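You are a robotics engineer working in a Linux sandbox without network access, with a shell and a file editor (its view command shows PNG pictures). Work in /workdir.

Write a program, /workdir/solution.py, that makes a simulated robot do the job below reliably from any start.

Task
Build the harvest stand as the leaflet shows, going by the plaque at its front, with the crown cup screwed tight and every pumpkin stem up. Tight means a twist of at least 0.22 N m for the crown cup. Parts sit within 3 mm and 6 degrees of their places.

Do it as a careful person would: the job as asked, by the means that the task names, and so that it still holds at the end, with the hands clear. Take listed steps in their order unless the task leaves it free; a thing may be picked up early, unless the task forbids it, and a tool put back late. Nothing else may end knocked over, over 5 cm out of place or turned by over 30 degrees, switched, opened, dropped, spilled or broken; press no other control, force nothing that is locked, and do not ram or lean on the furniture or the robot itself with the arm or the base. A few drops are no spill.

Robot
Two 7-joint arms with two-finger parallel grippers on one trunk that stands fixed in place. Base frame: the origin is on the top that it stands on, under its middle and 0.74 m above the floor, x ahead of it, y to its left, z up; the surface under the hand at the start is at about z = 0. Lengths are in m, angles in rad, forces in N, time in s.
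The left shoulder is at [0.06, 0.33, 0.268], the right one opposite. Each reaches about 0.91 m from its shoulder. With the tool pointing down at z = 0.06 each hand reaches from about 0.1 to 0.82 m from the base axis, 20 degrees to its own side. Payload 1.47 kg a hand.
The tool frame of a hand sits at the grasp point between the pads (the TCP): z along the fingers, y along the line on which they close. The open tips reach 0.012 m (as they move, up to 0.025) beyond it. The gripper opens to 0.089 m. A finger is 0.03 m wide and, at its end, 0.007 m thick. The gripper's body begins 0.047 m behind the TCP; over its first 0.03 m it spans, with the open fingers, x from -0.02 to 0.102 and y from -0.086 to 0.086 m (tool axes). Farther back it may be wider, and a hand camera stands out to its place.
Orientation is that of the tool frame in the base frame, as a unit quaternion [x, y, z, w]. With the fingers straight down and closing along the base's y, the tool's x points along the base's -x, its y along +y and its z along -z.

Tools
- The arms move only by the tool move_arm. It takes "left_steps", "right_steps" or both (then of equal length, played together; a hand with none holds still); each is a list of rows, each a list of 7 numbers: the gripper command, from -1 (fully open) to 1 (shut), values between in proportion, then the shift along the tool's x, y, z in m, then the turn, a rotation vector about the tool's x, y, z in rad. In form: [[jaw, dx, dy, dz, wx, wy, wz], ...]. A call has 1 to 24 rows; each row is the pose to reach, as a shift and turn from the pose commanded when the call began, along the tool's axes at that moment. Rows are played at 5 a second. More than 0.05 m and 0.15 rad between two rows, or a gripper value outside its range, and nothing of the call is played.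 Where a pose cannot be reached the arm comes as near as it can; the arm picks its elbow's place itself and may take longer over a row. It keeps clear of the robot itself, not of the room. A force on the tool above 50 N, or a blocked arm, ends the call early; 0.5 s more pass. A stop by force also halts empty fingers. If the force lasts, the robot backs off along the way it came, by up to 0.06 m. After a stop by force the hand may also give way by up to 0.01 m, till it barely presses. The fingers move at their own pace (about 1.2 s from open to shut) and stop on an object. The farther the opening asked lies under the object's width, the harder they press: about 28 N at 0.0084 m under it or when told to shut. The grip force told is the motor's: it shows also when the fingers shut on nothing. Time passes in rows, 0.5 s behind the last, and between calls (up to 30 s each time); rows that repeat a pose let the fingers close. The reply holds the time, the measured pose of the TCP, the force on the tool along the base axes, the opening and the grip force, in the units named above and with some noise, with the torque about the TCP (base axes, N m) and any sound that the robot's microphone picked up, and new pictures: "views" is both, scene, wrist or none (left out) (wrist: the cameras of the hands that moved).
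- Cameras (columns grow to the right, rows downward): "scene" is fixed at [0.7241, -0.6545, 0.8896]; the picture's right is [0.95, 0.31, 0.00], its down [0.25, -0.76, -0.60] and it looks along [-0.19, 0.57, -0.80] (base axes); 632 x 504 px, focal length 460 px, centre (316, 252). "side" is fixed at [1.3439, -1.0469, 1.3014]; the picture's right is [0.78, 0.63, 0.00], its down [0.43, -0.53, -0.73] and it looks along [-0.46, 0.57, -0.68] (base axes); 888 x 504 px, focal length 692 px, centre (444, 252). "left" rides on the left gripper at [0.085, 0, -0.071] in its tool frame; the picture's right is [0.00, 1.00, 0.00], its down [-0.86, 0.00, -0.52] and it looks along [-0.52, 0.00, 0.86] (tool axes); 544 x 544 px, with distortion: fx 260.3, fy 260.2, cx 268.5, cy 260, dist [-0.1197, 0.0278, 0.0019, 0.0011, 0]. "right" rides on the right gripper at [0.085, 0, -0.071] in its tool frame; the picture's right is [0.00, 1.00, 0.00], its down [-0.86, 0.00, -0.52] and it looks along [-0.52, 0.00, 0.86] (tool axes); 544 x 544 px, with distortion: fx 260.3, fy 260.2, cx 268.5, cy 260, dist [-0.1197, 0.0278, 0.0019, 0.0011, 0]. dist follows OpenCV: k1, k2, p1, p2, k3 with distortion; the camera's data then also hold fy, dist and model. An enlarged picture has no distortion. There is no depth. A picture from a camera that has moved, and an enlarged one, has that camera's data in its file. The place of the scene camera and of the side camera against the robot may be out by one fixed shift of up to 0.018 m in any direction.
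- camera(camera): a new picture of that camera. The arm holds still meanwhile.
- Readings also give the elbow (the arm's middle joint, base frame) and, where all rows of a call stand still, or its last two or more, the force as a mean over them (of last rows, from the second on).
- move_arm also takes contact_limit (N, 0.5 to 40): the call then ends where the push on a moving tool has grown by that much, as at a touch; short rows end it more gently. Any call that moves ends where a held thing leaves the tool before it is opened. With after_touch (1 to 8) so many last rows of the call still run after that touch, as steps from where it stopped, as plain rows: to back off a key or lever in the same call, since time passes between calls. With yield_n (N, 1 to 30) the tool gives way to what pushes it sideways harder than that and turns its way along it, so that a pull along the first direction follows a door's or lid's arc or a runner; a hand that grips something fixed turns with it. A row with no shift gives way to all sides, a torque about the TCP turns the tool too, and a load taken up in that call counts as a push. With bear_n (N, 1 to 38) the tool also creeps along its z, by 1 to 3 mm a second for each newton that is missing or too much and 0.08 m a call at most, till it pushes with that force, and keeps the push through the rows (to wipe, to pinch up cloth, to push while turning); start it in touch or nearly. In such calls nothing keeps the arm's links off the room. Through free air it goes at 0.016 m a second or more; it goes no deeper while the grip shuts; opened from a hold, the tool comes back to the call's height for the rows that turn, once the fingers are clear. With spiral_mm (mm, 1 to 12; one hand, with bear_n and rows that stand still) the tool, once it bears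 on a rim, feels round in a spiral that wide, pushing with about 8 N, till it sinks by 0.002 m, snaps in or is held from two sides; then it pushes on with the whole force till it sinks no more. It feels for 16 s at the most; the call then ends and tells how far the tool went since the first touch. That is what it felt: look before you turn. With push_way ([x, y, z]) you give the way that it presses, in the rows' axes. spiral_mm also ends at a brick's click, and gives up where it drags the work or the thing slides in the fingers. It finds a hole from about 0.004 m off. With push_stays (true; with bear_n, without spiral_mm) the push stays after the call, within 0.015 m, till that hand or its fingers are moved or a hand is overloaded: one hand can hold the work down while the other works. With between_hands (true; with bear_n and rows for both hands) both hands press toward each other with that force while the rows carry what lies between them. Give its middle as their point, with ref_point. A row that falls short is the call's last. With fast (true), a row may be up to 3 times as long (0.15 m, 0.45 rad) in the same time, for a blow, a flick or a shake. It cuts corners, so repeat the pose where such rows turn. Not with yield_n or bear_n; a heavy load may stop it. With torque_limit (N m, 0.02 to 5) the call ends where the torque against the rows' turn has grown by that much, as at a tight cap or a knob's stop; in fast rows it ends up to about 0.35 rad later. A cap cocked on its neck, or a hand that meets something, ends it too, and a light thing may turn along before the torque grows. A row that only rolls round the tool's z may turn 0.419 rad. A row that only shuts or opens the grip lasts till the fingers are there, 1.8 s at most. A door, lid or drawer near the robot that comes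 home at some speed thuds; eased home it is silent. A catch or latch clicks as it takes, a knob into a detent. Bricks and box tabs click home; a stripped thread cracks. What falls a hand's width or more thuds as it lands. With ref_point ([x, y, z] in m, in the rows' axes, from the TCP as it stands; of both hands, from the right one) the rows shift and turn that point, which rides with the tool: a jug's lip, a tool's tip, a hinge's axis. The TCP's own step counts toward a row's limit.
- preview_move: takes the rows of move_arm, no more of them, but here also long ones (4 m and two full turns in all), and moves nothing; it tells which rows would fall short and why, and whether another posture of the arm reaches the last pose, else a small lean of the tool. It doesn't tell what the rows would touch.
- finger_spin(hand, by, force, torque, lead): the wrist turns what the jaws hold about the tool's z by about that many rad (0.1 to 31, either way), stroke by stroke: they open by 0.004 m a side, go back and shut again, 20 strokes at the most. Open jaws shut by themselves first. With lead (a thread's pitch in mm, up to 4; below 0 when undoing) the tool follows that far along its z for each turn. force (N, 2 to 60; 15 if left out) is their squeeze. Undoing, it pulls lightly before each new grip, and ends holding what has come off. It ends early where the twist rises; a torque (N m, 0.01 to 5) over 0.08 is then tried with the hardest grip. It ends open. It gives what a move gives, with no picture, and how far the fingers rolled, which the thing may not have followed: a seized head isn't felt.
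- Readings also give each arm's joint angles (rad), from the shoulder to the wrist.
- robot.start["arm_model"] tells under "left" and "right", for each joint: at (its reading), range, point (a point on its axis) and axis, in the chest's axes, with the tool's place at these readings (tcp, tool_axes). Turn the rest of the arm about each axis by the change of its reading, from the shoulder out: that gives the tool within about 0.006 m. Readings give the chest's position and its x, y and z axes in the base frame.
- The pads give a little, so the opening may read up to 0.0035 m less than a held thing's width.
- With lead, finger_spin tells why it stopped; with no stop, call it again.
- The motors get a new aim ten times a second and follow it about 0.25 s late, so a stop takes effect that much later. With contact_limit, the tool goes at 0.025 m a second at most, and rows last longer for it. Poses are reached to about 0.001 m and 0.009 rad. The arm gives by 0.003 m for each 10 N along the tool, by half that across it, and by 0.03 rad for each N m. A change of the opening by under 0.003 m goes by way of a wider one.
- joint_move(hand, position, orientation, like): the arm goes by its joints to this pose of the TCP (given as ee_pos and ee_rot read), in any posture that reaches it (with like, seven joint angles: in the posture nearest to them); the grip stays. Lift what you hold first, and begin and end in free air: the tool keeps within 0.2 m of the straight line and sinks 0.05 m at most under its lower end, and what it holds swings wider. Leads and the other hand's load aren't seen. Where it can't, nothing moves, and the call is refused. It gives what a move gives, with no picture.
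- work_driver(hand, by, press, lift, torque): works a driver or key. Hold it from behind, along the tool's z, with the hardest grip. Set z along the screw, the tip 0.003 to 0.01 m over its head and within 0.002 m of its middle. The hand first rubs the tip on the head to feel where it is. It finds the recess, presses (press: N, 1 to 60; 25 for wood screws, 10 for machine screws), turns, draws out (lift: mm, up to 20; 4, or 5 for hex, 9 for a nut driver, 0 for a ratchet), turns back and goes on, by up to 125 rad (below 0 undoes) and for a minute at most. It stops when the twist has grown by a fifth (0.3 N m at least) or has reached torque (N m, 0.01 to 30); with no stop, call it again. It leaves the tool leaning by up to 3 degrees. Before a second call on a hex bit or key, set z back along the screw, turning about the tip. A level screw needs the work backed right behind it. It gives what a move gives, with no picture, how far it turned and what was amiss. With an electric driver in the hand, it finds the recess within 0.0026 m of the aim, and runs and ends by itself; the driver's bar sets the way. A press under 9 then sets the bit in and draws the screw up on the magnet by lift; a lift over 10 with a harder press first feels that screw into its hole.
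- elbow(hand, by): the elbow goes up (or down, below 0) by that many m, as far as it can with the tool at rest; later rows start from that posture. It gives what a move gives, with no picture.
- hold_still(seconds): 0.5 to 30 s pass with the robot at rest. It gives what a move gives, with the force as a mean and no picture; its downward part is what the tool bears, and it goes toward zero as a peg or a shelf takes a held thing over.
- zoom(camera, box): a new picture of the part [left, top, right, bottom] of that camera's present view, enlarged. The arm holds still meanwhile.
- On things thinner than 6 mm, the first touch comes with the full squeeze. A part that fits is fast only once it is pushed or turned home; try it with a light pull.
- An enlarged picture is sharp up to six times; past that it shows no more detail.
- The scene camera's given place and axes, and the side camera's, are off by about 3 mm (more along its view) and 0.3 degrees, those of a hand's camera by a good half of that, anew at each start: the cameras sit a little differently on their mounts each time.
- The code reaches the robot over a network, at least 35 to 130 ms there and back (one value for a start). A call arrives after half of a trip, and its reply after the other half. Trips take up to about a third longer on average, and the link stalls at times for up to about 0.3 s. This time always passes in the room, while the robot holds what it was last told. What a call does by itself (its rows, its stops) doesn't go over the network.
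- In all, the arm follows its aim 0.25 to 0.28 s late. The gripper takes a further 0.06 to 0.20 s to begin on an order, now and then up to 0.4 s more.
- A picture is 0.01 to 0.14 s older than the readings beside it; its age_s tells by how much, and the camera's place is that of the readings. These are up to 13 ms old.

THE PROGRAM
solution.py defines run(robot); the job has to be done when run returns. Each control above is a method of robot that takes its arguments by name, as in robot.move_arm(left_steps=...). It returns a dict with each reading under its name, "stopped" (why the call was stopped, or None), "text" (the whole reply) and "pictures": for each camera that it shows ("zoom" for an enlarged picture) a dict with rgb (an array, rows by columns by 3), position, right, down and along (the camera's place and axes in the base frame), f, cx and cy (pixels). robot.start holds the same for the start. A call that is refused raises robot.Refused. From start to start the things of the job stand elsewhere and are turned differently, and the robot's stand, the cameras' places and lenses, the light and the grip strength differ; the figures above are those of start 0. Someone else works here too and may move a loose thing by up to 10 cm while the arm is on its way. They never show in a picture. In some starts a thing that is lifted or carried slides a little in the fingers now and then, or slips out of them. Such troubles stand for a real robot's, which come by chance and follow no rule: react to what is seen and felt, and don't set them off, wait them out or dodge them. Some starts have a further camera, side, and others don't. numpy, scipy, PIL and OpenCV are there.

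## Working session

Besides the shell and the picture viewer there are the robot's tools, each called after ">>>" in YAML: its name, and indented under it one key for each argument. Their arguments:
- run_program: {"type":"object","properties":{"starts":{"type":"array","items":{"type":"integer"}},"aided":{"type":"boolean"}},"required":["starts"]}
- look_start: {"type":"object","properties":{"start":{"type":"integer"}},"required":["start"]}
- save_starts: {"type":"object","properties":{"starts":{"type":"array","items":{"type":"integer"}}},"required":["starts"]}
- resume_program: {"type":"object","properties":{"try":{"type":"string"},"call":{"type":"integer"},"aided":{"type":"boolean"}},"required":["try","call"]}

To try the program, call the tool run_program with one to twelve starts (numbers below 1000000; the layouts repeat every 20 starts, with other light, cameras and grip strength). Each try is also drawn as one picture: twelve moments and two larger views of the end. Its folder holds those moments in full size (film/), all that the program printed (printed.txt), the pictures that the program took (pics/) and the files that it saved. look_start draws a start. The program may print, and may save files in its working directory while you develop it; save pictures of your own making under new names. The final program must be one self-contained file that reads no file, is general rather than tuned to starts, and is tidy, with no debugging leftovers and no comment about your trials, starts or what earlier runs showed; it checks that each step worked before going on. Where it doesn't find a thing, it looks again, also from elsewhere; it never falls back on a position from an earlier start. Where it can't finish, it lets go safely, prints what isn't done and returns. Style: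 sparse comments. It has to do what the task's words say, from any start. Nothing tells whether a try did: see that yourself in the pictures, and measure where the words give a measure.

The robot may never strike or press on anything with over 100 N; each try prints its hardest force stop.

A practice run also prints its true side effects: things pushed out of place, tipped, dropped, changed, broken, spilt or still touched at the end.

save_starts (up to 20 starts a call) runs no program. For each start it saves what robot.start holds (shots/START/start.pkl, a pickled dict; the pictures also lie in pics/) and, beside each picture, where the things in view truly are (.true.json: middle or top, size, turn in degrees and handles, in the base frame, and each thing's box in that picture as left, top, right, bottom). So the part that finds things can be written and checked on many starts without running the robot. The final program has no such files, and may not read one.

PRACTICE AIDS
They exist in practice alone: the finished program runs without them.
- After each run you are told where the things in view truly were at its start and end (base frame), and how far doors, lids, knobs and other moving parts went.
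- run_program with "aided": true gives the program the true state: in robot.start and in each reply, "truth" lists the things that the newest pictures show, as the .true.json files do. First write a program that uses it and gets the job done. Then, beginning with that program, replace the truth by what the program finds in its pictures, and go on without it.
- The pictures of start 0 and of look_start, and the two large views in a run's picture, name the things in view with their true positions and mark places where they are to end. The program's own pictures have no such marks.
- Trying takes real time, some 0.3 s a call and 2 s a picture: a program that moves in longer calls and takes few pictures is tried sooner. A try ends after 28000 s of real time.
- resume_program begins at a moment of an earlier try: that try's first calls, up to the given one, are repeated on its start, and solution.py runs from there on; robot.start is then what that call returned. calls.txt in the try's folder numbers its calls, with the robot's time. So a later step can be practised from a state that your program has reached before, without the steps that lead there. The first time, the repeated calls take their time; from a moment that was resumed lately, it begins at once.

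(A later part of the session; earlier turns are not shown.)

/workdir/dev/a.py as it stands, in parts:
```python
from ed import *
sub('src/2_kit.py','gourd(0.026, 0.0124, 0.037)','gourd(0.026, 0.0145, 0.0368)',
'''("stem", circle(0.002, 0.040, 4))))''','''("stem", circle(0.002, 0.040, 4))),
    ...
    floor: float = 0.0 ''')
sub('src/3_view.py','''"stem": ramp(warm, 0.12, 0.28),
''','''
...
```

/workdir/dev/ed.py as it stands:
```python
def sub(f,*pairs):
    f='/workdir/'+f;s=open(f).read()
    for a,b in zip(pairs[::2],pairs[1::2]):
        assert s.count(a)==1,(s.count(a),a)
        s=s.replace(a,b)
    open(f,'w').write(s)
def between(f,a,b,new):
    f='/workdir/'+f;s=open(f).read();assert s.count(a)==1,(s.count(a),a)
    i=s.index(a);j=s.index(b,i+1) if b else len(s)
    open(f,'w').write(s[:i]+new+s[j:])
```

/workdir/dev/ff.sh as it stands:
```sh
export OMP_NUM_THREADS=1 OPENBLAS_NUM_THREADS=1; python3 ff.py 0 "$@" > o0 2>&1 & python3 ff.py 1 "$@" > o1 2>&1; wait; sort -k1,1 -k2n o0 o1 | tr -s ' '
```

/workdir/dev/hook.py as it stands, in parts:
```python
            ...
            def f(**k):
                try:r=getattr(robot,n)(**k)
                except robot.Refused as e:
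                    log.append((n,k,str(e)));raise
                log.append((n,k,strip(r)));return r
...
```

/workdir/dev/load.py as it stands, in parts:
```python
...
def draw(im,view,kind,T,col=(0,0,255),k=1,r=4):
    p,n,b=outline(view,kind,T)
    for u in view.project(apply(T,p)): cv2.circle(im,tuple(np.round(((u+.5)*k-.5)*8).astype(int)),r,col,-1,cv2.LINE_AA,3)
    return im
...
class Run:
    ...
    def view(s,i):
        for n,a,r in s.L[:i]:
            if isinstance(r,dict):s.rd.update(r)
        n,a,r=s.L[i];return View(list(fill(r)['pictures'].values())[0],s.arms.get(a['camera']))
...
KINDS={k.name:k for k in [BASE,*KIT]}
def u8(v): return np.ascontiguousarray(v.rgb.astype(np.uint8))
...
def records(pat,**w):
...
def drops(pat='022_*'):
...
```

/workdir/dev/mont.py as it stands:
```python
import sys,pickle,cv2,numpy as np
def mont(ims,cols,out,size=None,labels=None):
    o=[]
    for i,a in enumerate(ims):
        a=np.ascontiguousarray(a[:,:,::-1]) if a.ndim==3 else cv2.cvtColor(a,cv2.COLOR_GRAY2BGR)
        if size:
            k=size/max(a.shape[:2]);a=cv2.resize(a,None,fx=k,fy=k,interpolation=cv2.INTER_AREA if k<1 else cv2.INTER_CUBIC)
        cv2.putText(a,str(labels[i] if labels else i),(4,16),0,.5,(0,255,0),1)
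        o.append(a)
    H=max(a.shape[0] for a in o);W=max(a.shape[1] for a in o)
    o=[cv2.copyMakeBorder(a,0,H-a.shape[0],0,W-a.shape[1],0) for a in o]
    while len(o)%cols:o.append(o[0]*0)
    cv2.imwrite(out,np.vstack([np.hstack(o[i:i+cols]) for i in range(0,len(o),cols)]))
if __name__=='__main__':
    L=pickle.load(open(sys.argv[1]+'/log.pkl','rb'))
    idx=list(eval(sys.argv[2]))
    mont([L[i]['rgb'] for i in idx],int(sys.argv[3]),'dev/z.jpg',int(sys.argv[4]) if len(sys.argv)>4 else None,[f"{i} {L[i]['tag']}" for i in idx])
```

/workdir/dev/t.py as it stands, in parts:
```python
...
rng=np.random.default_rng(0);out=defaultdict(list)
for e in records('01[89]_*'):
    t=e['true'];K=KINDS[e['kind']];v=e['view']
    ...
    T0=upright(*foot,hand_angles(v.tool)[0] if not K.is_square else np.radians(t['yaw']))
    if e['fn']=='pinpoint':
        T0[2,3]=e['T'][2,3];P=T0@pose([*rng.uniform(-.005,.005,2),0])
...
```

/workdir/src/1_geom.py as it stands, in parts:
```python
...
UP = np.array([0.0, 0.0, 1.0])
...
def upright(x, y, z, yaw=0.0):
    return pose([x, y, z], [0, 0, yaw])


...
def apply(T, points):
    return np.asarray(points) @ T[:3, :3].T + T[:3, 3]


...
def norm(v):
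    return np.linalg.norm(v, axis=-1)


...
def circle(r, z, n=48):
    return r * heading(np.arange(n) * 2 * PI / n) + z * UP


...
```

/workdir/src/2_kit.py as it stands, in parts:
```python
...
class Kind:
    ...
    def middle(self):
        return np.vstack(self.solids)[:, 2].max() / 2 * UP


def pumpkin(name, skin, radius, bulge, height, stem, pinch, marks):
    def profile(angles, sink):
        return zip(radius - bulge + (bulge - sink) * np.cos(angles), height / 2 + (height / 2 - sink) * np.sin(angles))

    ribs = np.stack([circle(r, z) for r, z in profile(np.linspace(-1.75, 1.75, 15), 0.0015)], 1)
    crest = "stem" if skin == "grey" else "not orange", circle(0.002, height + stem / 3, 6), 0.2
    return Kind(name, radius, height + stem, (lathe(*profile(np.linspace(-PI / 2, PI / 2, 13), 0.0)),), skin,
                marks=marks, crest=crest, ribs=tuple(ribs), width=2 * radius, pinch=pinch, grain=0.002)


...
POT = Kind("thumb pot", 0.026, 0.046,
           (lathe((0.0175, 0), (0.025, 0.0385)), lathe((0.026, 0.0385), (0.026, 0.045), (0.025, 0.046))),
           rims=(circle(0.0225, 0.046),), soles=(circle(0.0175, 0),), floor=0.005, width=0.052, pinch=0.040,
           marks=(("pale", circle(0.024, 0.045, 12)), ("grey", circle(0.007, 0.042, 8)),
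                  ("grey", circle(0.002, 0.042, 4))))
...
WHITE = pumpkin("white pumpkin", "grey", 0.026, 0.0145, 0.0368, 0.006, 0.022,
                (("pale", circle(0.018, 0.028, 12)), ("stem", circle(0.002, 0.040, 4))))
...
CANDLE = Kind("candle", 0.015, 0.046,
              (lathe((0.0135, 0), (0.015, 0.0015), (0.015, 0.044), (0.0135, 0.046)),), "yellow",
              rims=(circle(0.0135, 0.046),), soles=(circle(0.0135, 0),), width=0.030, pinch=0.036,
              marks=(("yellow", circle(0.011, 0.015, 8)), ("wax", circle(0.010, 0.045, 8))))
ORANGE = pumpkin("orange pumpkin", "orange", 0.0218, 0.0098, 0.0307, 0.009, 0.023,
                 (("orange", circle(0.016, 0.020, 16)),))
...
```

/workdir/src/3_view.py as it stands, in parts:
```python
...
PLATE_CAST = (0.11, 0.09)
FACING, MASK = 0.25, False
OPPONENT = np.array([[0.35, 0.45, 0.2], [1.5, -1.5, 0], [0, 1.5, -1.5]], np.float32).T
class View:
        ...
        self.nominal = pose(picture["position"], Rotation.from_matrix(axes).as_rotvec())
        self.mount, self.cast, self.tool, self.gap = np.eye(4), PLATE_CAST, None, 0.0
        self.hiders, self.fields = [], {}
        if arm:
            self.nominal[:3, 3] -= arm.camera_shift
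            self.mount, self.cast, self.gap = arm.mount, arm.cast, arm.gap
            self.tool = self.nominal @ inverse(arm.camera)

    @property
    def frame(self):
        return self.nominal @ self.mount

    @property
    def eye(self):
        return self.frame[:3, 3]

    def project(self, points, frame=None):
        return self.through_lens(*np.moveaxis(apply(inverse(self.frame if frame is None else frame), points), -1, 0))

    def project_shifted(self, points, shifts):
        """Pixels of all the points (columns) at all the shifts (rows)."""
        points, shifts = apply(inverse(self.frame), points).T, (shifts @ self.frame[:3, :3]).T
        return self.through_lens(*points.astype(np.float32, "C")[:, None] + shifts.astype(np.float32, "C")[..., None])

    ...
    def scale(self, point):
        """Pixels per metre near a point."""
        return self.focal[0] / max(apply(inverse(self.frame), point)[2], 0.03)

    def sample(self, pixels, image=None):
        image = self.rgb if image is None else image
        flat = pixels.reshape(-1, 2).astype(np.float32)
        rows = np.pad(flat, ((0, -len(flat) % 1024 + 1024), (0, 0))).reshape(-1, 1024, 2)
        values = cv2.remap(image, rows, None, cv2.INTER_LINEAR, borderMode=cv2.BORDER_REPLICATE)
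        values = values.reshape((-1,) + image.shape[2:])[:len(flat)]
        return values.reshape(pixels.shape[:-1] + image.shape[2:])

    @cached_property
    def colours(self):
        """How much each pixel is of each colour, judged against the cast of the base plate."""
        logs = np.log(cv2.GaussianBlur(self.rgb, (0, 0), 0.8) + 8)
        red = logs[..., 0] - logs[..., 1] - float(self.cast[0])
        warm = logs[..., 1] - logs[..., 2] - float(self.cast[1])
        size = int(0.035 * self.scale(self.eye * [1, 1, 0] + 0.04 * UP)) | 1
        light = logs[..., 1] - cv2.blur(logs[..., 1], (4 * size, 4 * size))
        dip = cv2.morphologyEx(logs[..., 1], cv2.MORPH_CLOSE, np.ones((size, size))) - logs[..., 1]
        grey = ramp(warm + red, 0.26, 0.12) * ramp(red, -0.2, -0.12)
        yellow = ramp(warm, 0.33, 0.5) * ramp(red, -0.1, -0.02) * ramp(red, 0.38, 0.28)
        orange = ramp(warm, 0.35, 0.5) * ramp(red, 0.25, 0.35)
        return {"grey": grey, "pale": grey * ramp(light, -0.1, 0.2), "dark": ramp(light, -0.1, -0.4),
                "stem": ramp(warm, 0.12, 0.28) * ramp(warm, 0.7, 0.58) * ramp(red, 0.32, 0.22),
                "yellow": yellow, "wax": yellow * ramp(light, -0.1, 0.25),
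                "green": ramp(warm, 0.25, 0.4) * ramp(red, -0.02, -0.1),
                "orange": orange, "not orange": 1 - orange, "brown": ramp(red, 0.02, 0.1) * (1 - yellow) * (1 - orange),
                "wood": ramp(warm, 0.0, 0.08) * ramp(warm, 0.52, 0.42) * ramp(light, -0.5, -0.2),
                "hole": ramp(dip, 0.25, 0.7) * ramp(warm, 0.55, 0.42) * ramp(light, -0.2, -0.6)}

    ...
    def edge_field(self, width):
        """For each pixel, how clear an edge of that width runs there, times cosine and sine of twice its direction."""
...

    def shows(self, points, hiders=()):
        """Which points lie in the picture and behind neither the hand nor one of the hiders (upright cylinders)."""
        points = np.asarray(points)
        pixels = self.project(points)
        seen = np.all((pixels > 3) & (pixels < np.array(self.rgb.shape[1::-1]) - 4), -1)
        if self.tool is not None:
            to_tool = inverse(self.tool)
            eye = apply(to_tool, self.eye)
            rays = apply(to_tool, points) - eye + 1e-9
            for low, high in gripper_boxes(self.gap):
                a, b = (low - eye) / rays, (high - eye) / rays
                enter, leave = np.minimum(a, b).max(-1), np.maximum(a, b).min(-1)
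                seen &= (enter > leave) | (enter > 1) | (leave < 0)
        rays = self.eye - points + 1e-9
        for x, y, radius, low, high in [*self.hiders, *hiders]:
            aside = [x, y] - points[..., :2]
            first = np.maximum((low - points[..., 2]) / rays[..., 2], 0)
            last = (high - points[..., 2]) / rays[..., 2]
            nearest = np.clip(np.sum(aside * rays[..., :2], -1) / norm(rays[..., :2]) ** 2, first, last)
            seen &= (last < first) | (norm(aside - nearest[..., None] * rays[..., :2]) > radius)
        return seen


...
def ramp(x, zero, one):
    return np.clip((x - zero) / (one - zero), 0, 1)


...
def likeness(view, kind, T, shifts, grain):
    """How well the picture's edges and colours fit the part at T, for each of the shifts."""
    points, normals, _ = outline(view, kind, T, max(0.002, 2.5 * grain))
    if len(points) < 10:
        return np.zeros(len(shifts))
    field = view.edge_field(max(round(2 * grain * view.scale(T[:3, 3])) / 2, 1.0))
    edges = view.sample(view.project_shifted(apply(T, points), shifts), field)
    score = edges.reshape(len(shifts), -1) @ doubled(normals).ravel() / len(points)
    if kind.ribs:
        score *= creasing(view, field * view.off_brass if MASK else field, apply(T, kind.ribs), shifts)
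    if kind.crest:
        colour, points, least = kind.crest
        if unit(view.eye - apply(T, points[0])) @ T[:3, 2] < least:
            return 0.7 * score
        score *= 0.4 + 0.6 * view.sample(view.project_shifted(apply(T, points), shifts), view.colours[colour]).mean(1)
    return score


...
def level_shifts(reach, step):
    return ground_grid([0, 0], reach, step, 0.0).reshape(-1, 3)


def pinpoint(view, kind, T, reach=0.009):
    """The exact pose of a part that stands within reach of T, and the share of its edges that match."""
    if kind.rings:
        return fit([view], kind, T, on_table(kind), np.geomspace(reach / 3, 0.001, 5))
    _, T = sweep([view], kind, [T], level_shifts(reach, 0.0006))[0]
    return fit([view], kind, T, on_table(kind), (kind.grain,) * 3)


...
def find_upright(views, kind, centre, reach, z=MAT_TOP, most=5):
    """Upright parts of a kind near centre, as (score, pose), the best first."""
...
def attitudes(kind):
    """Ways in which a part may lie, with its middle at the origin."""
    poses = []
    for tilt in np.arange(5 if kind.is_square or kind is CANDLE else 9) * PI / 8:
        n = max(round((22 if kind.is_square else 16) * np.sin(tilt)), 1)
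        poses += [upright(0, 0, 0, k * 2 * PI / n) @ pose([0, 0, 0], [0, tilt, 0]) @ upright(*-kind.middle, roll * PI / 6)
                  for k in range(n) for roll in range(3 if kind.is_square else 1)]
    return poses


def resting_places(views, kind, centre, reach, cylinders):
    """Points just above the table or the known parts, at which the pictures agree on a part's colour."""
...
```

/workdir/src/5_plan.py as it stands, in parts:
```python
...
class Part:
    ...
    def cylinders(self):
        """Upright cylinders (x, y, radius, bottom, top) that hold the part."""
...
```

View /workdir/dev/z.jpg

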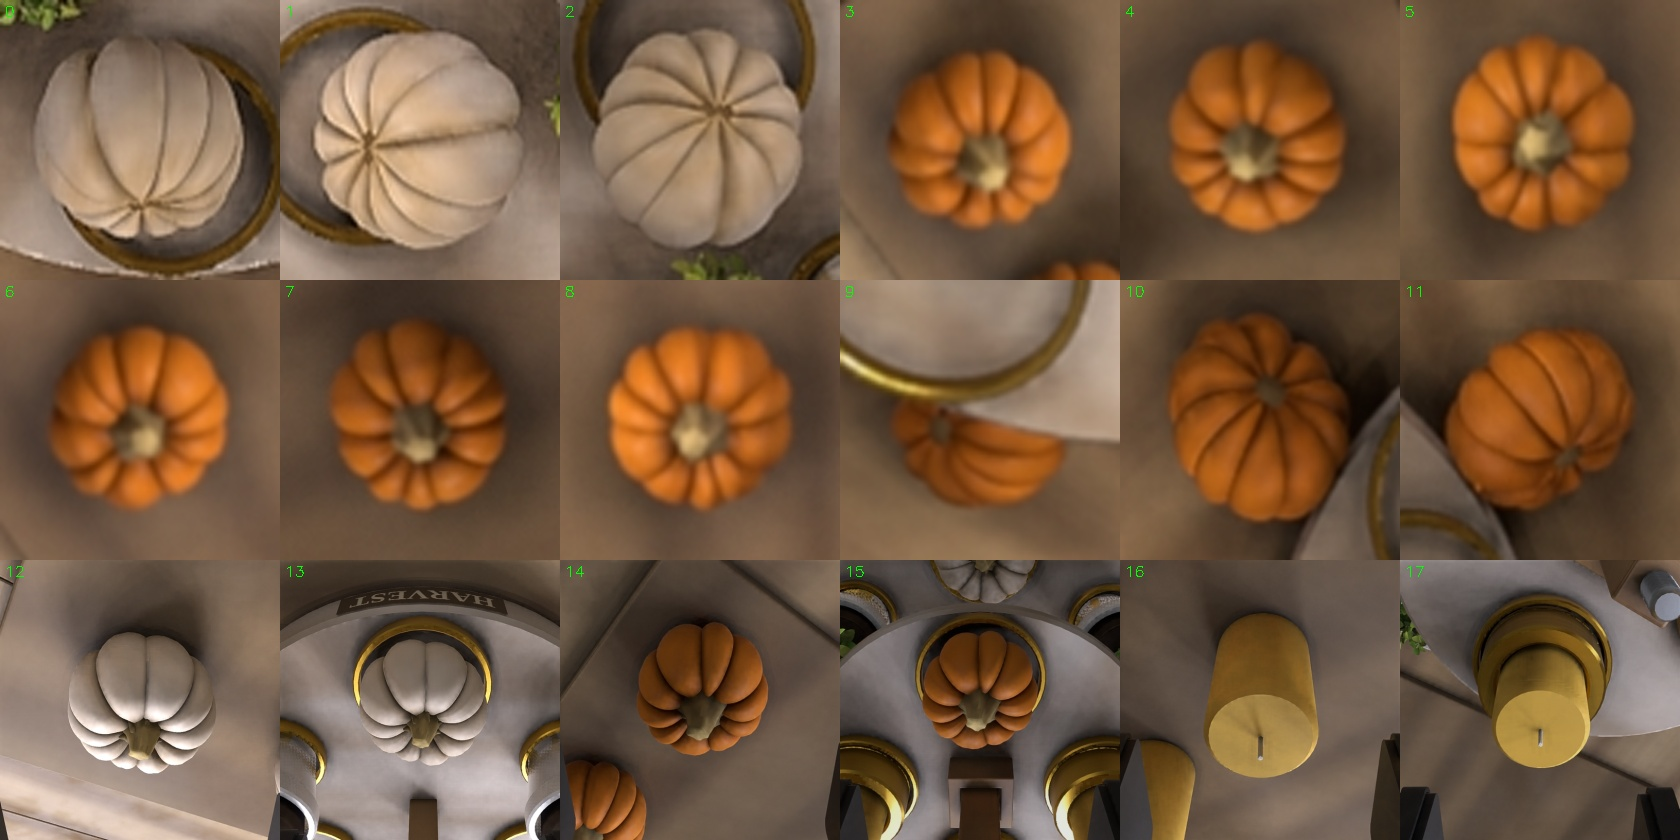

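```bash
cd /workdir/dev; cat > t1.py <<'E'
from load import *
import dataclasses
for K in(WHITE,ORANGE):
    o=[];K0=dataclasses.replace(K,crest=())
    for e in records('01[89]_*',kind=K.name,fn='pinpoint'):
        v=e['view'];T,m=pinpoint(v,K0,e['T'])
        if m<.55:continue
        o.append([[v.sample(v.project(apply(T,circle(r,2*K.middle[2]+dz,8))),v.colours[K.crest[0]]).mean() for dz in(-.005,-.003,-.001,.001,.003)] for r in(.002,.003,.004)])
    o=np.array(o);print(K.name,len(o));print(np.hstack([np.median(o,0),np.percentile(o,5,axis=0),o.min(0)]))
def thin(v,T,w):
    g=(np.log(cv2.GaussianBlur(v.rgb,(0,0),.8)+8)*45).astype(np.uint8);s=int(w*v.scale(v.eye*[1,1,0]+.04*UP))+2|1
    d=cv2.absdiff(g,cv2.medianBlur(g,s)).max(-1)
    return ramp(cv2.dilate(d,np.ones((s//2|1,)*2)).astype(np.float32),3,8)
o=[];ims=[]
for e in records('01[89]_*',kind='candle',fn='pinpoint'):
    v=e['view'];T,m=pinpoint(v,CANDLE,e['T'])
    if m<.55:continue
    th=thin(v,T,.004)
    o.append([v.sample(v.project(apply(T,[[0,y,z]])),th).mean() for y,z in[(0,.047),(0,.049),(0,.051),(0,.053),(0,.055),(.007,.049),(-.007,.049)]])
    if len(ims)<6:ims+=[u8(v),(th*255).astype(np.uint8)]
print(np.percentile(o,[0,10,50,90,100],axis=0))
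out={**pickle.load(open('ff0.pkl','rb')),**pickle.load(open('ff1.pkl','rb'))}
for n,e in enumerate(drops()):
    if n in(44,50,66):
        T=out[n][0][1]
        for i in e['idx']:
            v=e['R'].view(i);c=apply(T,CANDLE.middle);r=int(.04*v.scale(c))
            for a in(u8(v),(thin(v,T,.004)*255).astype(np.uint8)):ims.append(cv2.getRectSubPix(a,(2*r,2*r),tuple(map(float,v.project(c)))))
mont(ims,6,'/workdir/dev/z.jpg',230,list(range(len(ims))))
E
python3 t1.py
```

```text
white pumpkin 88
[[1.   1.   1.   1.   1.   0.   0.   0.   0.   0.01 0.   0.   0.   0.   0.  ]
 [1.   1.   1.   1.   0.98 0.   0.   0.   0.   0.07 0.   0.   0.   0.   0.  ]
 [1.   1.   1.   0.99 0.84 0.   0.   0.01 0.02 0.16 0.   0.   0.   0.   0.  ]]
orange pumpkin 30
[[1.   1.   1.   1.   1.   0.98 0.98 1.   1.   1.   0.89 0.91 0.99 1.   1.  ]
 [1.   1.   1.   1.   1.   0.97 0.97 0.99 1.   1.   0.82 0.85 0.93 0.99 0.99]
 [1.   1.   1.   1.   1.   0.97 0.93 0.95 0.96 0.76 0.87 0.88 0.88 0.95 0.75]]
[[1. 1. 1. 1. 1. 0. 0.]
 [1. 1. 1. 1. 1. 0. 0.]
 [1. 1. 1. 1. 1. 0. 0.]
 [1. 1. 1. 1. 1. 0. 0.]
 [1. 1. 1. 1. 1. 0. 0.]]
```

View /workdir/dev/z.jpg

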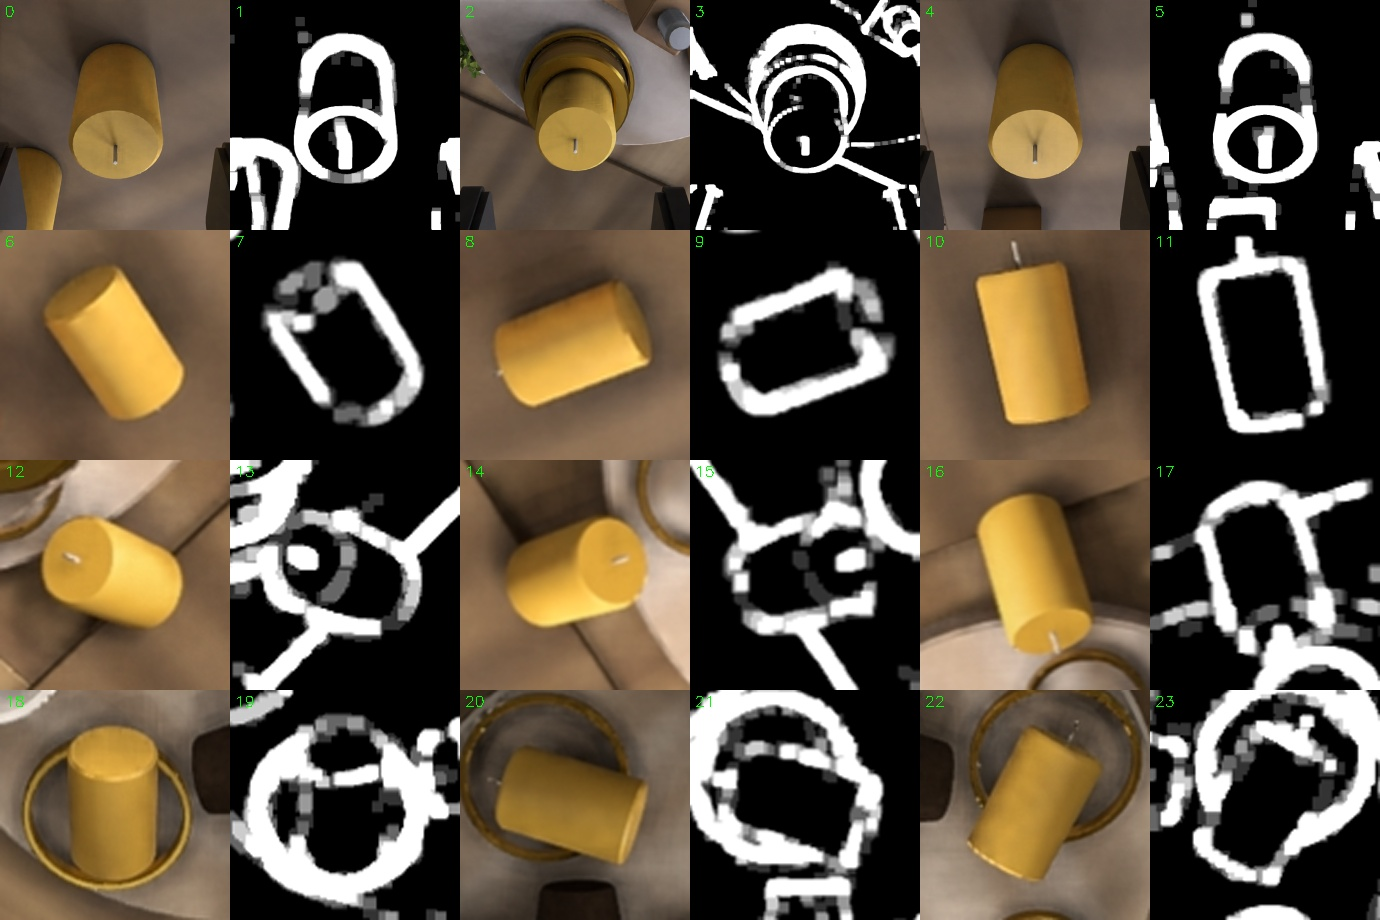

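```bash
cd /workdir/dev; cat > e.py <<'E'
from ed import *
sub('src/2_kit.py','circle(0.002, height + stem / 3, 6), 0.2','circle(0.0035, height, 8), 0.2',
'''              marks=(("yellow", circle(0.011, 0.015, 8)), ("wax", circle(0.010, 0.045, 8))))''',
'''              marks=(("yellow", circle(0.011, 0.015, 8)), ("wax", circle(0.010, 0.045, 8))),
              crest=("thin", np.outer((0.050, 0.0515, 0.053), UP), -0.15))''')
sub('src/3_view.py','''        grey = ramp(warm + red''','''        levels = (45 * logs).astype(np.uint8)
        thin = cv2.absdiff(levels, cv2.medianBlur(levels, size // 9 + 2 | 1)).max(-1)
        thin = cv2.dilate(thin, np.ones((size // 18 + 1 | 1,) * 2)).astype(np.float32)
        grey = ramp(warm + red''','''"wax": yellow * ramp(light, -0.1, 0.25),''','''"wax": yellow * ramp(light, -0.1, 0.25), "thin": ramp(thin, 3, 8),''',
'np.arange(5 if kind.is_square or kind is CANDLE else 9)','np.arange(5 if kind.is_square else 9)')
E
python3 e.py; V='(.25,.4,.55)' python3 t.py white;  V='(.55,)' python3 t.py plug; V='(.55,)' python3 t.py candle; cat > t1.py <<'E'
from load import *
ims=[]
for run,i in(('019_start12',223),('019_start16',226)):
    e=next(records(run,i=i));v=e['view'];t=e['true'];print(t,e['T'][:3,3]*1000)
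    T0=upright(*t['centre'][:2],.024);T,m=pinpoint(v,WHITE,T0)
    ims+=[draw(draw(u8(v),v,WHITE,T0,(0,255,0)),v,WHITE,T),(v.colours['stem']*255).astype(np.uint8)]
mont(ims,4,'/workdir/dev/z.jpg',400,list(range(len(ims))))
E
python3 t1.py
```

```text
019_start12 223 white pumpkin misfit 0.4 [3.89 0.86 0.  ] 0.7563206553459167
019_start12 223 white pumpkin misfit 0.55 [3.89 0.86 0.  ] 0.7563206553459167
('white pumpkin', 'measure_held', 0.25) 109 [-0.03  0.13  0.11  0.78] [0.78 0.55 0.59 0.05] max [1.99 1.62 0.97] 0.66
('white pumpkin', 'measure_held', 0.4) 109 [-0.04  0.13  0.12  0.79] [0.79 0.55 0.58 0.05] max [2.08 1.62 0.97] 0.68
('white pumpkin', 'measure_held', 0.55) 109 [0.06 0.13 0.14 0.78] [0.8  0.56 0.59 0.05] max [2.15 1.62 0.97] 0.59
('white pumpkin', 'misfit', 0.25) 29 [0.01 0.02 0.   0.79] [0.48 0.49 0.   0.06] max [1.12 1.04 0.  ] 0.68
('white pumpkin', 'misfit', 0.4) 29 [0.01 0.02 0.   0.79] [0.85 0.5  0.   0.06] max [3.89 1.07 0.  ] 0.68
('white pumpkin', 'misfit', 0.55) 29 [0.01 0.02 0.   0.79] [0.85 0.5  0.   0.06] max [3.89 1.07 0.  ] 0.68
('white pumpkin', 'pick', 0.25) 37 [0.06 0.   0.   0.8 ] [0.47 0.55 0.   0.04] max [1.23 1.38 0.  ] 0.69
('white pumpkin', 'pick', 0.4) 37 [0.06 0.   0.   0.8 ] [0.48 0.55 0.   0.04] max [1.23 1.38 0.  ] 0.68
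('white pumpkin', 'pick', 0.55) 37 [0.09 0.   0.   0.8 ] [0.48 0.55 0.   0.04] max [1.23 1.38 0.  ] 0.68
018_start10 194 thyme plug measure_held 0.55 [ 3.13 -0.04  2.13] 0.6420648694038391
018_start7 158 thyme plug misfit 0.55 [ 4.82 -0.51  0.  ] 0.6221120953559875
019_start14 166 thyme plug misfit 0.55 [2.77 1.73 0.  ] 0.6618995070457458
('thyme plug', 'measure_held', 0.55) 99 [-0.54 -0.63  0.2   0.74] [0.73 0.63 0.7  0.09] max [3.13 1.62 2.13] 0.57
('thyme plug', 'misfit', 0.55) 33 [-0.14 -0.66  0.    0.77] [1.21 0.77 0.   0.08] max [4.82 1.73 0.  ] 0.53
('thyme plug', 'pick', 0.55) 33 [-0.44 -0.57  0.    0.76] [0.44 0.55 0.   0.03] max [1.28 1.48 0.  ] 0.69
('candle', 'measure_held', 0.55) 18 [0.77 0.08 0.16 0.95] [0.91 0.31 0.7  0.05] max [2.39 0.52 0.97] 0.73
('candle', 'misfit', 0.55) 6 [0.19 0.28 0.   0.94] [0.54 0.35 0.   0.02] max [1.03 0.57 0.  ] 0.91
('candle', 'pick', 0.55) 6 [0.75 0.18 0.   0.96] [0.62 0.15 0.   0.01] max [1.06 0.33 0.  ] 0.96
('candle cup', 'measure_held', 0.55) 36 [0.83 0.12 0.08 0.91] [0.69 0.31 0.66 0.06] max [2.63 0.75 1.28] 0.7
('candle cup', 'misfit', 0.55) 12 [0.52 0.02 0.   0.86] [0.36 0.35 0.   0.03] max [0.93 0.6  0.  ] 0.82
('candle cup', 'pick', 0.55) 12 [0.61 0.18 0.   0.93] [0.41 0.35 0.   0.02] max [1.33 0.58 0.  ] 0.89
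{'name': 'baby pumpkin', 'centre': [0.579, -0.045, 0.045], 'size': [0.05, 0.053, 0.043], 'yaw': 144.0, 'tilt': 0, 'foot_top_z': [0.024, 0.067]} [577.51 -44.24  24.  ]
{'name': 'baby pumpkin', 'centre': [0.566, -0.037, 0.045], 'size': [0.05, 0.053, 0.043], 'yaw': 104.0, 'tilt': 0, 'foot_top_z': [0.024, 0.067]} [567.31 -36.51  24.  ]
```

View /workdir/dev/z.jpg

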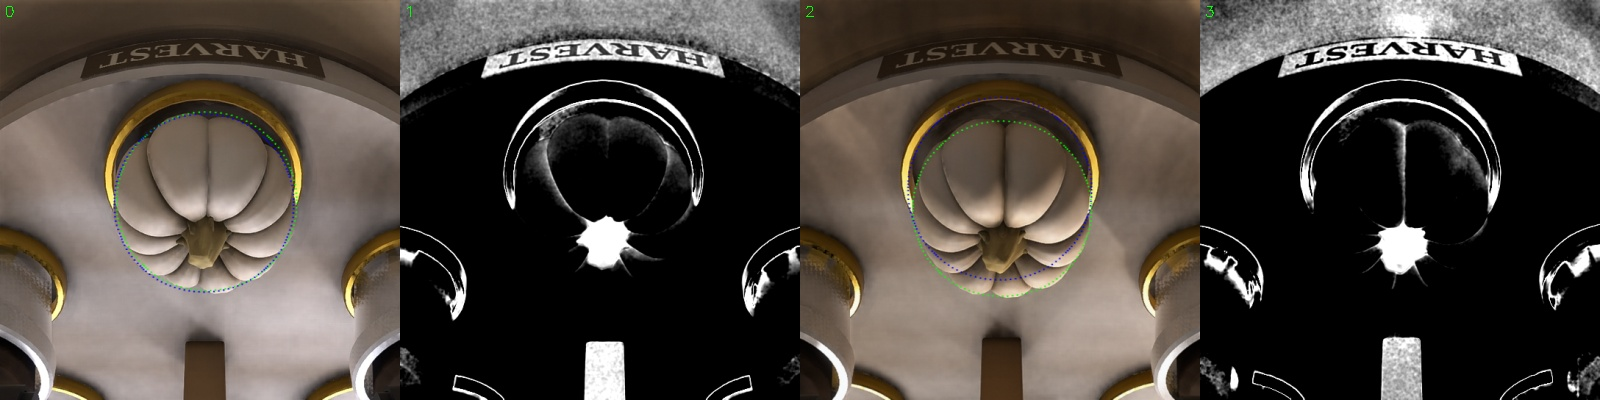

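```bash
cd /workdir/dev; cat > e.py <<'E'
from ed import *
sub('src/3_view.py','field * view.off_brass if MASK else field,','field,','FACING, MASK = 0.25, False','FACING = 0.25',
'''    edges = view.sample(view.project_shifted(apply(T, points), shifts), field)
''','''    if kind in (POT, WHITE):
        field = field * view.off_brass
    edges = view.sample(view.project_shifted(apply(T, points), shifts), field)
''')
sub('src/2_kit.py','circle(0.0035, height, 8)','circle(0.004, height - 0.001, 8)')
between('src/3_view.py','''    @cached_property
    def off_brass''','    def shows(','''    def edge_field(self, width, off_brass):
        """For each pixel, how clear an edge of that width runs there, times cosine and sine of twice its direction."""
        if (width, off_brass) not in self.fields:
            soft = cv2.GaussianBlur(self.rgb, (0, 0), width) @ OPPONENT
            gain = width / 8 / (soft[..., :1] + 30)
            x, y = cv2.Sobel(soft, -1, 1, 0) * gain, cv2.Sobel(soft, -1, 0, 1) * gain
            xx, yy, xy = (x * x).sum(-1), (y * y).sum(-1), (x * y).sum(-1)
            strength = np.sqrt(xx + yy) + 1e-6
            weight = 1 / (strength * (strength + 0.02))
            if off_brass:
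                weight *= 1 - cv2.dilate(self.colours["yellow"], np.ones((int(0.003 * self.table_scale) + 3 | 1,) * 2))
            self.fields[width, off_brass] = np.stack([xx - yy, 2 * xy], -1) * weight[..., None]
        return self.fields[width, off_brass]

''')
sub('src/3_view.py','''    if kind in (POT, WHITE):
        field = field * view.off_brass
''','','/ 2, 1.0))','/ 2, 1.0), kind in (POT, WHITE))',
'0.035 * self.scale(self.eye * [1, 1, 0] + 0.04 * UP)','0.035 * self.table_scale',
'''    def sample(self''','''    @property
    def table_scale(self):
        return self.scale(self.eye * [1, 1, 0] + 0.04 * UP)

    def sample(self''')
E
python3 e.py; V='(.25,.4,.55)' python3 t.py white;  V='(.55,)' python3 t.py pot; X='load.FACING=.4' sh ff.sh white pot orange candle
```

```text
('white pumpkin', 'measure_held', 0.25) 109 [-0.04  0.12  0.08  0.79] [0.81 0.54 0.59 0.05] max [2.05 1.63 0.97] 0.66
('white pumpkin', 'measure_held', 0.4) 109 [-0.03  0.12  0.11  0.78] [0.8  0.54 0.59 0.05] max [2.08 1.62 0.97] 0.59
('white pumpkin', 'measure_held', 0.55) 109 [0.09 0.12 0.12 0.78] [0.82 0.54 0.59 0.05] max [2.05 1.62 0.97] 0.59
('white pumpkin', 'misfit', 0.25) 29 [0.01 0.02 0.   0.79] [0.48 0.49 0.   0.06] max [1.12 1.01 0.  ] 0.7
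('white pumpkin', 'misfit', 0.4) 29 [0.01 0.02 0.   0.79] [0.48 0.49 0.   0.06] max [1.12 1.01 0.  ] 0.7
('white pumpkin', 'misfit', 0.55) 29 [0.01 0.02 0.   0.79] [0.48 0.49 0.   0.06] max [1.12 1.01 0.  ] 0.7
('white pumpkin', 'pick', 0.25) 37 [0.03 0.   0.   0.8 ] [0.5  0.56 0.   0.04] max [1.23 1.38 0.  ] 0.68
('white pumpkin', 'pick', 0.4) 37 [0.03 0.   0.   0.8 ] [0.49 0.56 0.   0.04] max [1.23 1.38 0.  ] 0.68
('white pumpkin', 'pick', 0.55) 37 [0.03 0.   0.   0.8 ] [0.47 0.55 0.   0.04] max [1.23 1.38 0.  ] 0.68
('thumb pot', 'measure_held', 0.55) 106 [ 0.34 -0.15 -0.28  0.87] [0.76 0.4  0.77 0.07] max [2.7  0.91 3.31] 0.6
('thumb pot', 'misfit', 0.55) 35 [ 0.19 -0.23  0.    0.93] [0.41 0.37 0.   0.02] max [1.33 0.99 0.  ] 0.88
('thumb pot', 'pick', 0.55) 36 [ 0.43 -0.2   0.    0.97] [0.36 0.47 0.   0.02] max [1.08 0.86 0.  ] 0.89
candle 9 3s ([942, -25, -725], 90) | 0.29 l0.51 sk0.57 n528 [519. 228. 22.] t38 | 0.23 l0.35 sk0.66 n532 [520. 82. 18.] t30
candle 14 7s ([542, -41, 150], 0) | 0.82 l0.82 sk0.99 n439 [543. -40. 149.] t0 | 0.26 l0.51 sk0.52 n399 [484. 13. 137.] t35
candle 18 7s ([559, -47, 150], 0) | 0.84 l0.84 sk0.99 n442 [559. -47. 150.] t0 | 0.24 l0.48 sk0.51 n396 [509. 11. 136.] t30
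candle 19 5s None | 0.82 l0.85 sk0.97 n528 [555. 151. 32.] t0 | 0.33 l0.47 sk0.71 n302 [508. 10. 141.] t87
candle 37 6s ([492, 9, 154], 0) | 0.78 l0.79 sk0.98 n381 [492. 9. 153.] t0 | 0.22 l0.38 sk0.56 n289 [489. -98. 152.] t151
candle 38 8s None | 0.78 l0.79 sk0.99 n388 [487. -97. 154.] t2 | 0.75 l0.76 sk0.99 n353 [492. 8. 153.] t0
candle 44 7s ([538, 171, 23], 90) | 0.63 l0.63 sk1.00 n476 [538. 171. 22.] t92 | 0.31 l0.55 sk0.55 n381 [502. 6. 138.] t38
candle 45 6s ([270, 183, 15], 90) | 0.81 l0.81 sk0.99 n415 [670. 62. 16.] t95 | 0.40 l0.58 sk0.69 n288 [504. 7. 140.] t31
candle 50 8s ([487, 85, 26], 43) | 0.84 l0.84 sk0.99 n537 [487. 86. 25.] t43 | 0.14 l0.34 sk0.40 n465 [459. 14. 166.] t31
candle 51 8s None | 0.83 l0.84 sk0.99 n523 [486. 86. 24.] t43 | 0.75 l0.76 sk1.00 n531 [528. 84. 18.] t72
candle 66 7s ([553, -48, 43], 102) | 0.61 l0.61 sk1.00 n534 [552. -49. 42.] t103 | 0.22 l0.29 sk0.74 n526 [554. 74. 28.] t28
candle_cup 7 3s ([522, 47, 42], 0) | 0.61 l0.75 sk0.81 n348 [522. 47. 41.] t177 | 0.25 l0.53 sk0.48 n335 [528. 217. 38.] t135
candle_cup 8 8s ([522, 228, 19], 0) | 0.66 l0.69 sk0.96 n251 [587. 373. 46.] t156 | 0.53 l0.77 sk0.68 n352 [522. 46. 42.] t177
candle_cup 13 5s ([486, 14, 138], 0) | 0.61 l0.79 sk0.77 n288 [486. 14. 138.] t173 | 0.28 l0.51 sk0.55 n319 [524. 200. 38.] t123
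candle_cup 17 4s ([507, 7, 138], 0) | 0.60 l0.79 sk0.75 n295 [508. 7. 139.] t176 | 0.14 l0.44 sk0.32 n833 [514. 21. 166.] t64
candle_cup 31 4s ([527, 89, 16], 16) | 0.67 l0.79 sk0.85 n348 [527. 90. 15.] t163 | 0.17 l0.36 sk0.47 n355 [530. 202. 38.] t95
candle_cup 43 3s ([505, 7, 138], 0) | 0.68 l0.83 sk0.83 n282 [504. 7. 138.] t170 | 0.13 l0.24 sk0.52 n513 [523. -5. 164.] t107
candle_cup 49 7s ([456, -100, 138], 0) | 0.59 l0.79 sk0.75 n294 [ 456. -100. 138.] t169 | 0.27 l0.40 sk0.67 n310 [ 276. -203. 48.] t40
candle_cup 64 1s ([1383, 109, -729], 180) | [] | []
candle_cup 65 4s ([548, 80, 22], 93) | 0.64 l0.70 sk0.92 n513 [548. 80. 21.] t92 | 0.07 l0.39 sk0.19 n582 [521. 82. 8.] t101
orange_pumpkin 10 19s None | 0.78 l0.82 sk0.96 n336 [570. 100. 22.] t30 | 0.29 l0.68 sk0.43 n346 [513. 225. 19.] t61
orange_pumpkin 20 15s None | 0.74 l0.76 sk0.99 n343 [631. 87. 17.] t117 | 0.25 l0.70 sk0.36 n293 [503. 15. 138.] t58
orange_pumpkin 22 15s None | 0.75 l0.76 sk0.99 n337 [631. 87. 16.] t116 | 0.74 l0.75 sk0.99 n337 [605. 174. 47.] t107
orange_pumpkin 32 20s None | 0.57 l0.58 sk0.99 n320 [593. 140. 27.] t4 | 0.15 l0.43 sk0.35 n347 [538. 199. 39.] t78
orange_pumpkin 33 9s None | 0.33 l0.35 sk0.94 n285 [591. 136. 26.] t151 | 0.05 l0.13 sk0.38 n325 [584. 113. 50.] t64
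orange_pumpkin 36 18s None | 0.58 l0.59 sk1.00 n351 [666. -64. 13.] t139 | 0.52 l0.54 sk0.96 n315 [594. 140. 27.] t2
orange_pumpkin 39 17s None | 0.38 l0.38 sk1.00 n351 [595. 175. 21.] t132 | 0.09 l0.18 sk0.51 n347 [596. 270. 52.] t130
orange_pumpkin 42 18s None | 0.72 l0.76 sk0.94 n335 [600. 227. 29.] t32 | 0.37 l0.38 sk0.99 n346 [595. 175. 23.] t131
orange_pumpkin 46 12s None | 0.18 l0.69 sk0.26 n328 [507. -1. 143.] t73 | 0.15 l0.74 sk0.20 n205 [502. -92. 151.] t73
orange_pumpkin 52 24s None | 0.57 l0.57 sk1.00 n328 [575. 85. 18.] t92 | 0.22 l0.67 sk0.33 n174 [462. -94. 141.] t73
orange_pumpkin 53 23s None | 0.62 l0.62 sk0.99 n230 [586. -0. 13.] t141 | 0.56 l0.56 sk1.00 n341 [600. 89. 14.] t132
thumb_pot 0 19s ([554, -168, 22], 81) | 0.74 l0.74 sk1.00 n626 [ 554. -168. 22.] t81 | 0.55 l0.57 sk0.96 n469 [ 582. -360. 62.] t152
thumb_pot 1 12s ([582, -460, 31], 0) | 0.85 l0.85 sk1.00 n654 [ 581. -461. 30.] t2 | 0.49 l0.53 sk0.91 n224 [ 704. -233. 18.] t76
thumb_pot 23 23s ([320, -162, 22], 81) | 0.75 l0.75 sk1.00 n666 [ 320. -160. 20.] t81 | 0.61 l0.61 sk1.00 n328 [273. 67. 27.] t115
thumb_pot 56 21s ([519, 29, 47], 0) | 0.76 l0.76 sk1.00 n637 [518. 28. 46.] t0 | 0.44 l0.47 sk0.94 n197 [371. 182. 22.] t101
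thumb_pot 57 25s ([441, -68, 45], 81) | 0.66 l0.68 sk0.98 n635 [519. 26. 47.] t6 | 0.59 l0.59 sk1.00 n686 [441. -69. 43.] t79
white_pumpkin 5 57s ([433, -126, 46], 4) | 0.34 l0.37 sk0.92 n375 [ 432. -127. 46.] t8 | 0.29 l0.32 sk0.90 n392 [387. -48. 76.] t120
white_pumpkin 27 51s ([369, -139, 24], 31) | 0.54 l0.62 sk0.87 n405 [ 370. -138. 24.] t24 | 0.29 l0.30 sk0.95 n394 [ 526. -123. 76.] t123
white_pumpkin 28 65s ([452, 18, 47], 135) | 0.50 l0.55 sk0.89 n389 [ 370. -138. 23.] t25 | 0.29 l0.30 sk0.98 n275 [ 524. -111. 76.] t125
white_pumpkin 29 55s ([435, -195, 29], 0) | 0.54 l0.57 sk0.96 n369 [ 435. -195. 29.] t2 | 0.54 l0.62 sk0.87 n404 [ 370. -138. 24.] t26
white_pumpkin 61 53s ([393, -239, 29], 0) | 0.54 l0.58 sk0.93 n369 [ 392. -239. 29.] t4 | 0.24 l0.25 sk0.94 n402 [ 523. -123. 76.] t134
white_pumpkin 62 49s ([440, -230, 29], 0) | 0.55 l0.58 sk0.94 n370 [ 439. -230. 28.] t0 | 0.46 l0.51 sk0.90 n375 [ 390. -239. 29.] t2
```

```bash
cd /workdir/dev; cat > e.py <<'E'
from ed import *
sub('src/3_view.py','cv2.dilate(self.colours["yellow"]','cv2.dilate(self.colours["brass"]','''"green": ramp''','''"brass": ramp(warm, 0.5, 0.6), "green": ramp''')
E
python3 e.py; V='(.4,)' python3 t.py white; cat > t1.py <<'E'
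from load import *
import load
load.FACING=.4
for n,e in enumerate(drops()):
    if n in(33,39):
        K=ORANGE;views=[e['R'].view(i) for i in e['idx']]
        print([(k,T[:3,3]*1000) for k,T,_ in e['parts'] if 'orange' in k],e['c'])
        s,T=[f for f in find_upright(views,K,e['c'],.18) if all(norm((f[1]-P)[:2,3])>.02 for _,P,_ in e['parts'])][0];print(s,T[:3,3])
        for g in(.0015,.001,.0005):print([likeness(v,K,T,level_shifts(.002,.001),g).max() for v in views])
        P=resting_places(views,K,e['c']*[1,1,0],.18,[c for k_,T,_ in e['parts'] for c in Part(KINDS[k_],T).cylinders()]);print(len(P),np.sort(norm(P-apply(T,K.middle)))[:3]*1000)
E
python3 t1.py
```

```text
('white pumpkin', 'measure_held', 0.4) 109 [-0.04  0.13  0.08  0.79] [0.81 0.54 0.59 0.05] max [2.08 1.62 0.97] 0.67
('white pumpkin', 'misfit', 0.4) 29 [0.01 0.02 0.   0.79] [0.48 0.49 0.   0.06] max [1.12 1.04 0.  ] 0.7
('white pumpkin', 'pick', 0.4) 37 [0.03 0.   0.   0.8 ] [0.5  0.56 0.   0.04] max [1.23 1.38 0.  ] 0.68
[('orange pumpkin', array([611.38, 276.28,   8.  ]))] [ 0.53 -0.05  0.21]
0.8451689234872328 [0.59 0.14 0.01]
[np.float32(0.38116878), np.float32(0.50428385), np.float32(0.47989425)]
[np.float32(0.4831924), np.float32(0.59958017), np.float32(0.5982703)]
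[np.float32(0.48423338), np.float32(0.5945044), np.float32(0.58330584)]
214 [6.51 7.26 8.  ]
[('orange pumpkin', array([544.5 , -46.48, 127.  ])), ('orange pumpkin', array([604.67, 290.72,   8.  ]))] [0.58 0.16 0.19]
0.8727860370452667 [0.59 0.17 0.01]
[np.float32(0.30800882), np.float32(0.46519795), np.float32(0.46245304)]
[np.float32(0.50265855), np.float32(0.5886712), np.float32(0.6036047)]
[np.float32(0.50459385), np.float32(0.58501476), np.float32(0.6010926)]
540 [3.35 3.68 3.73]
```

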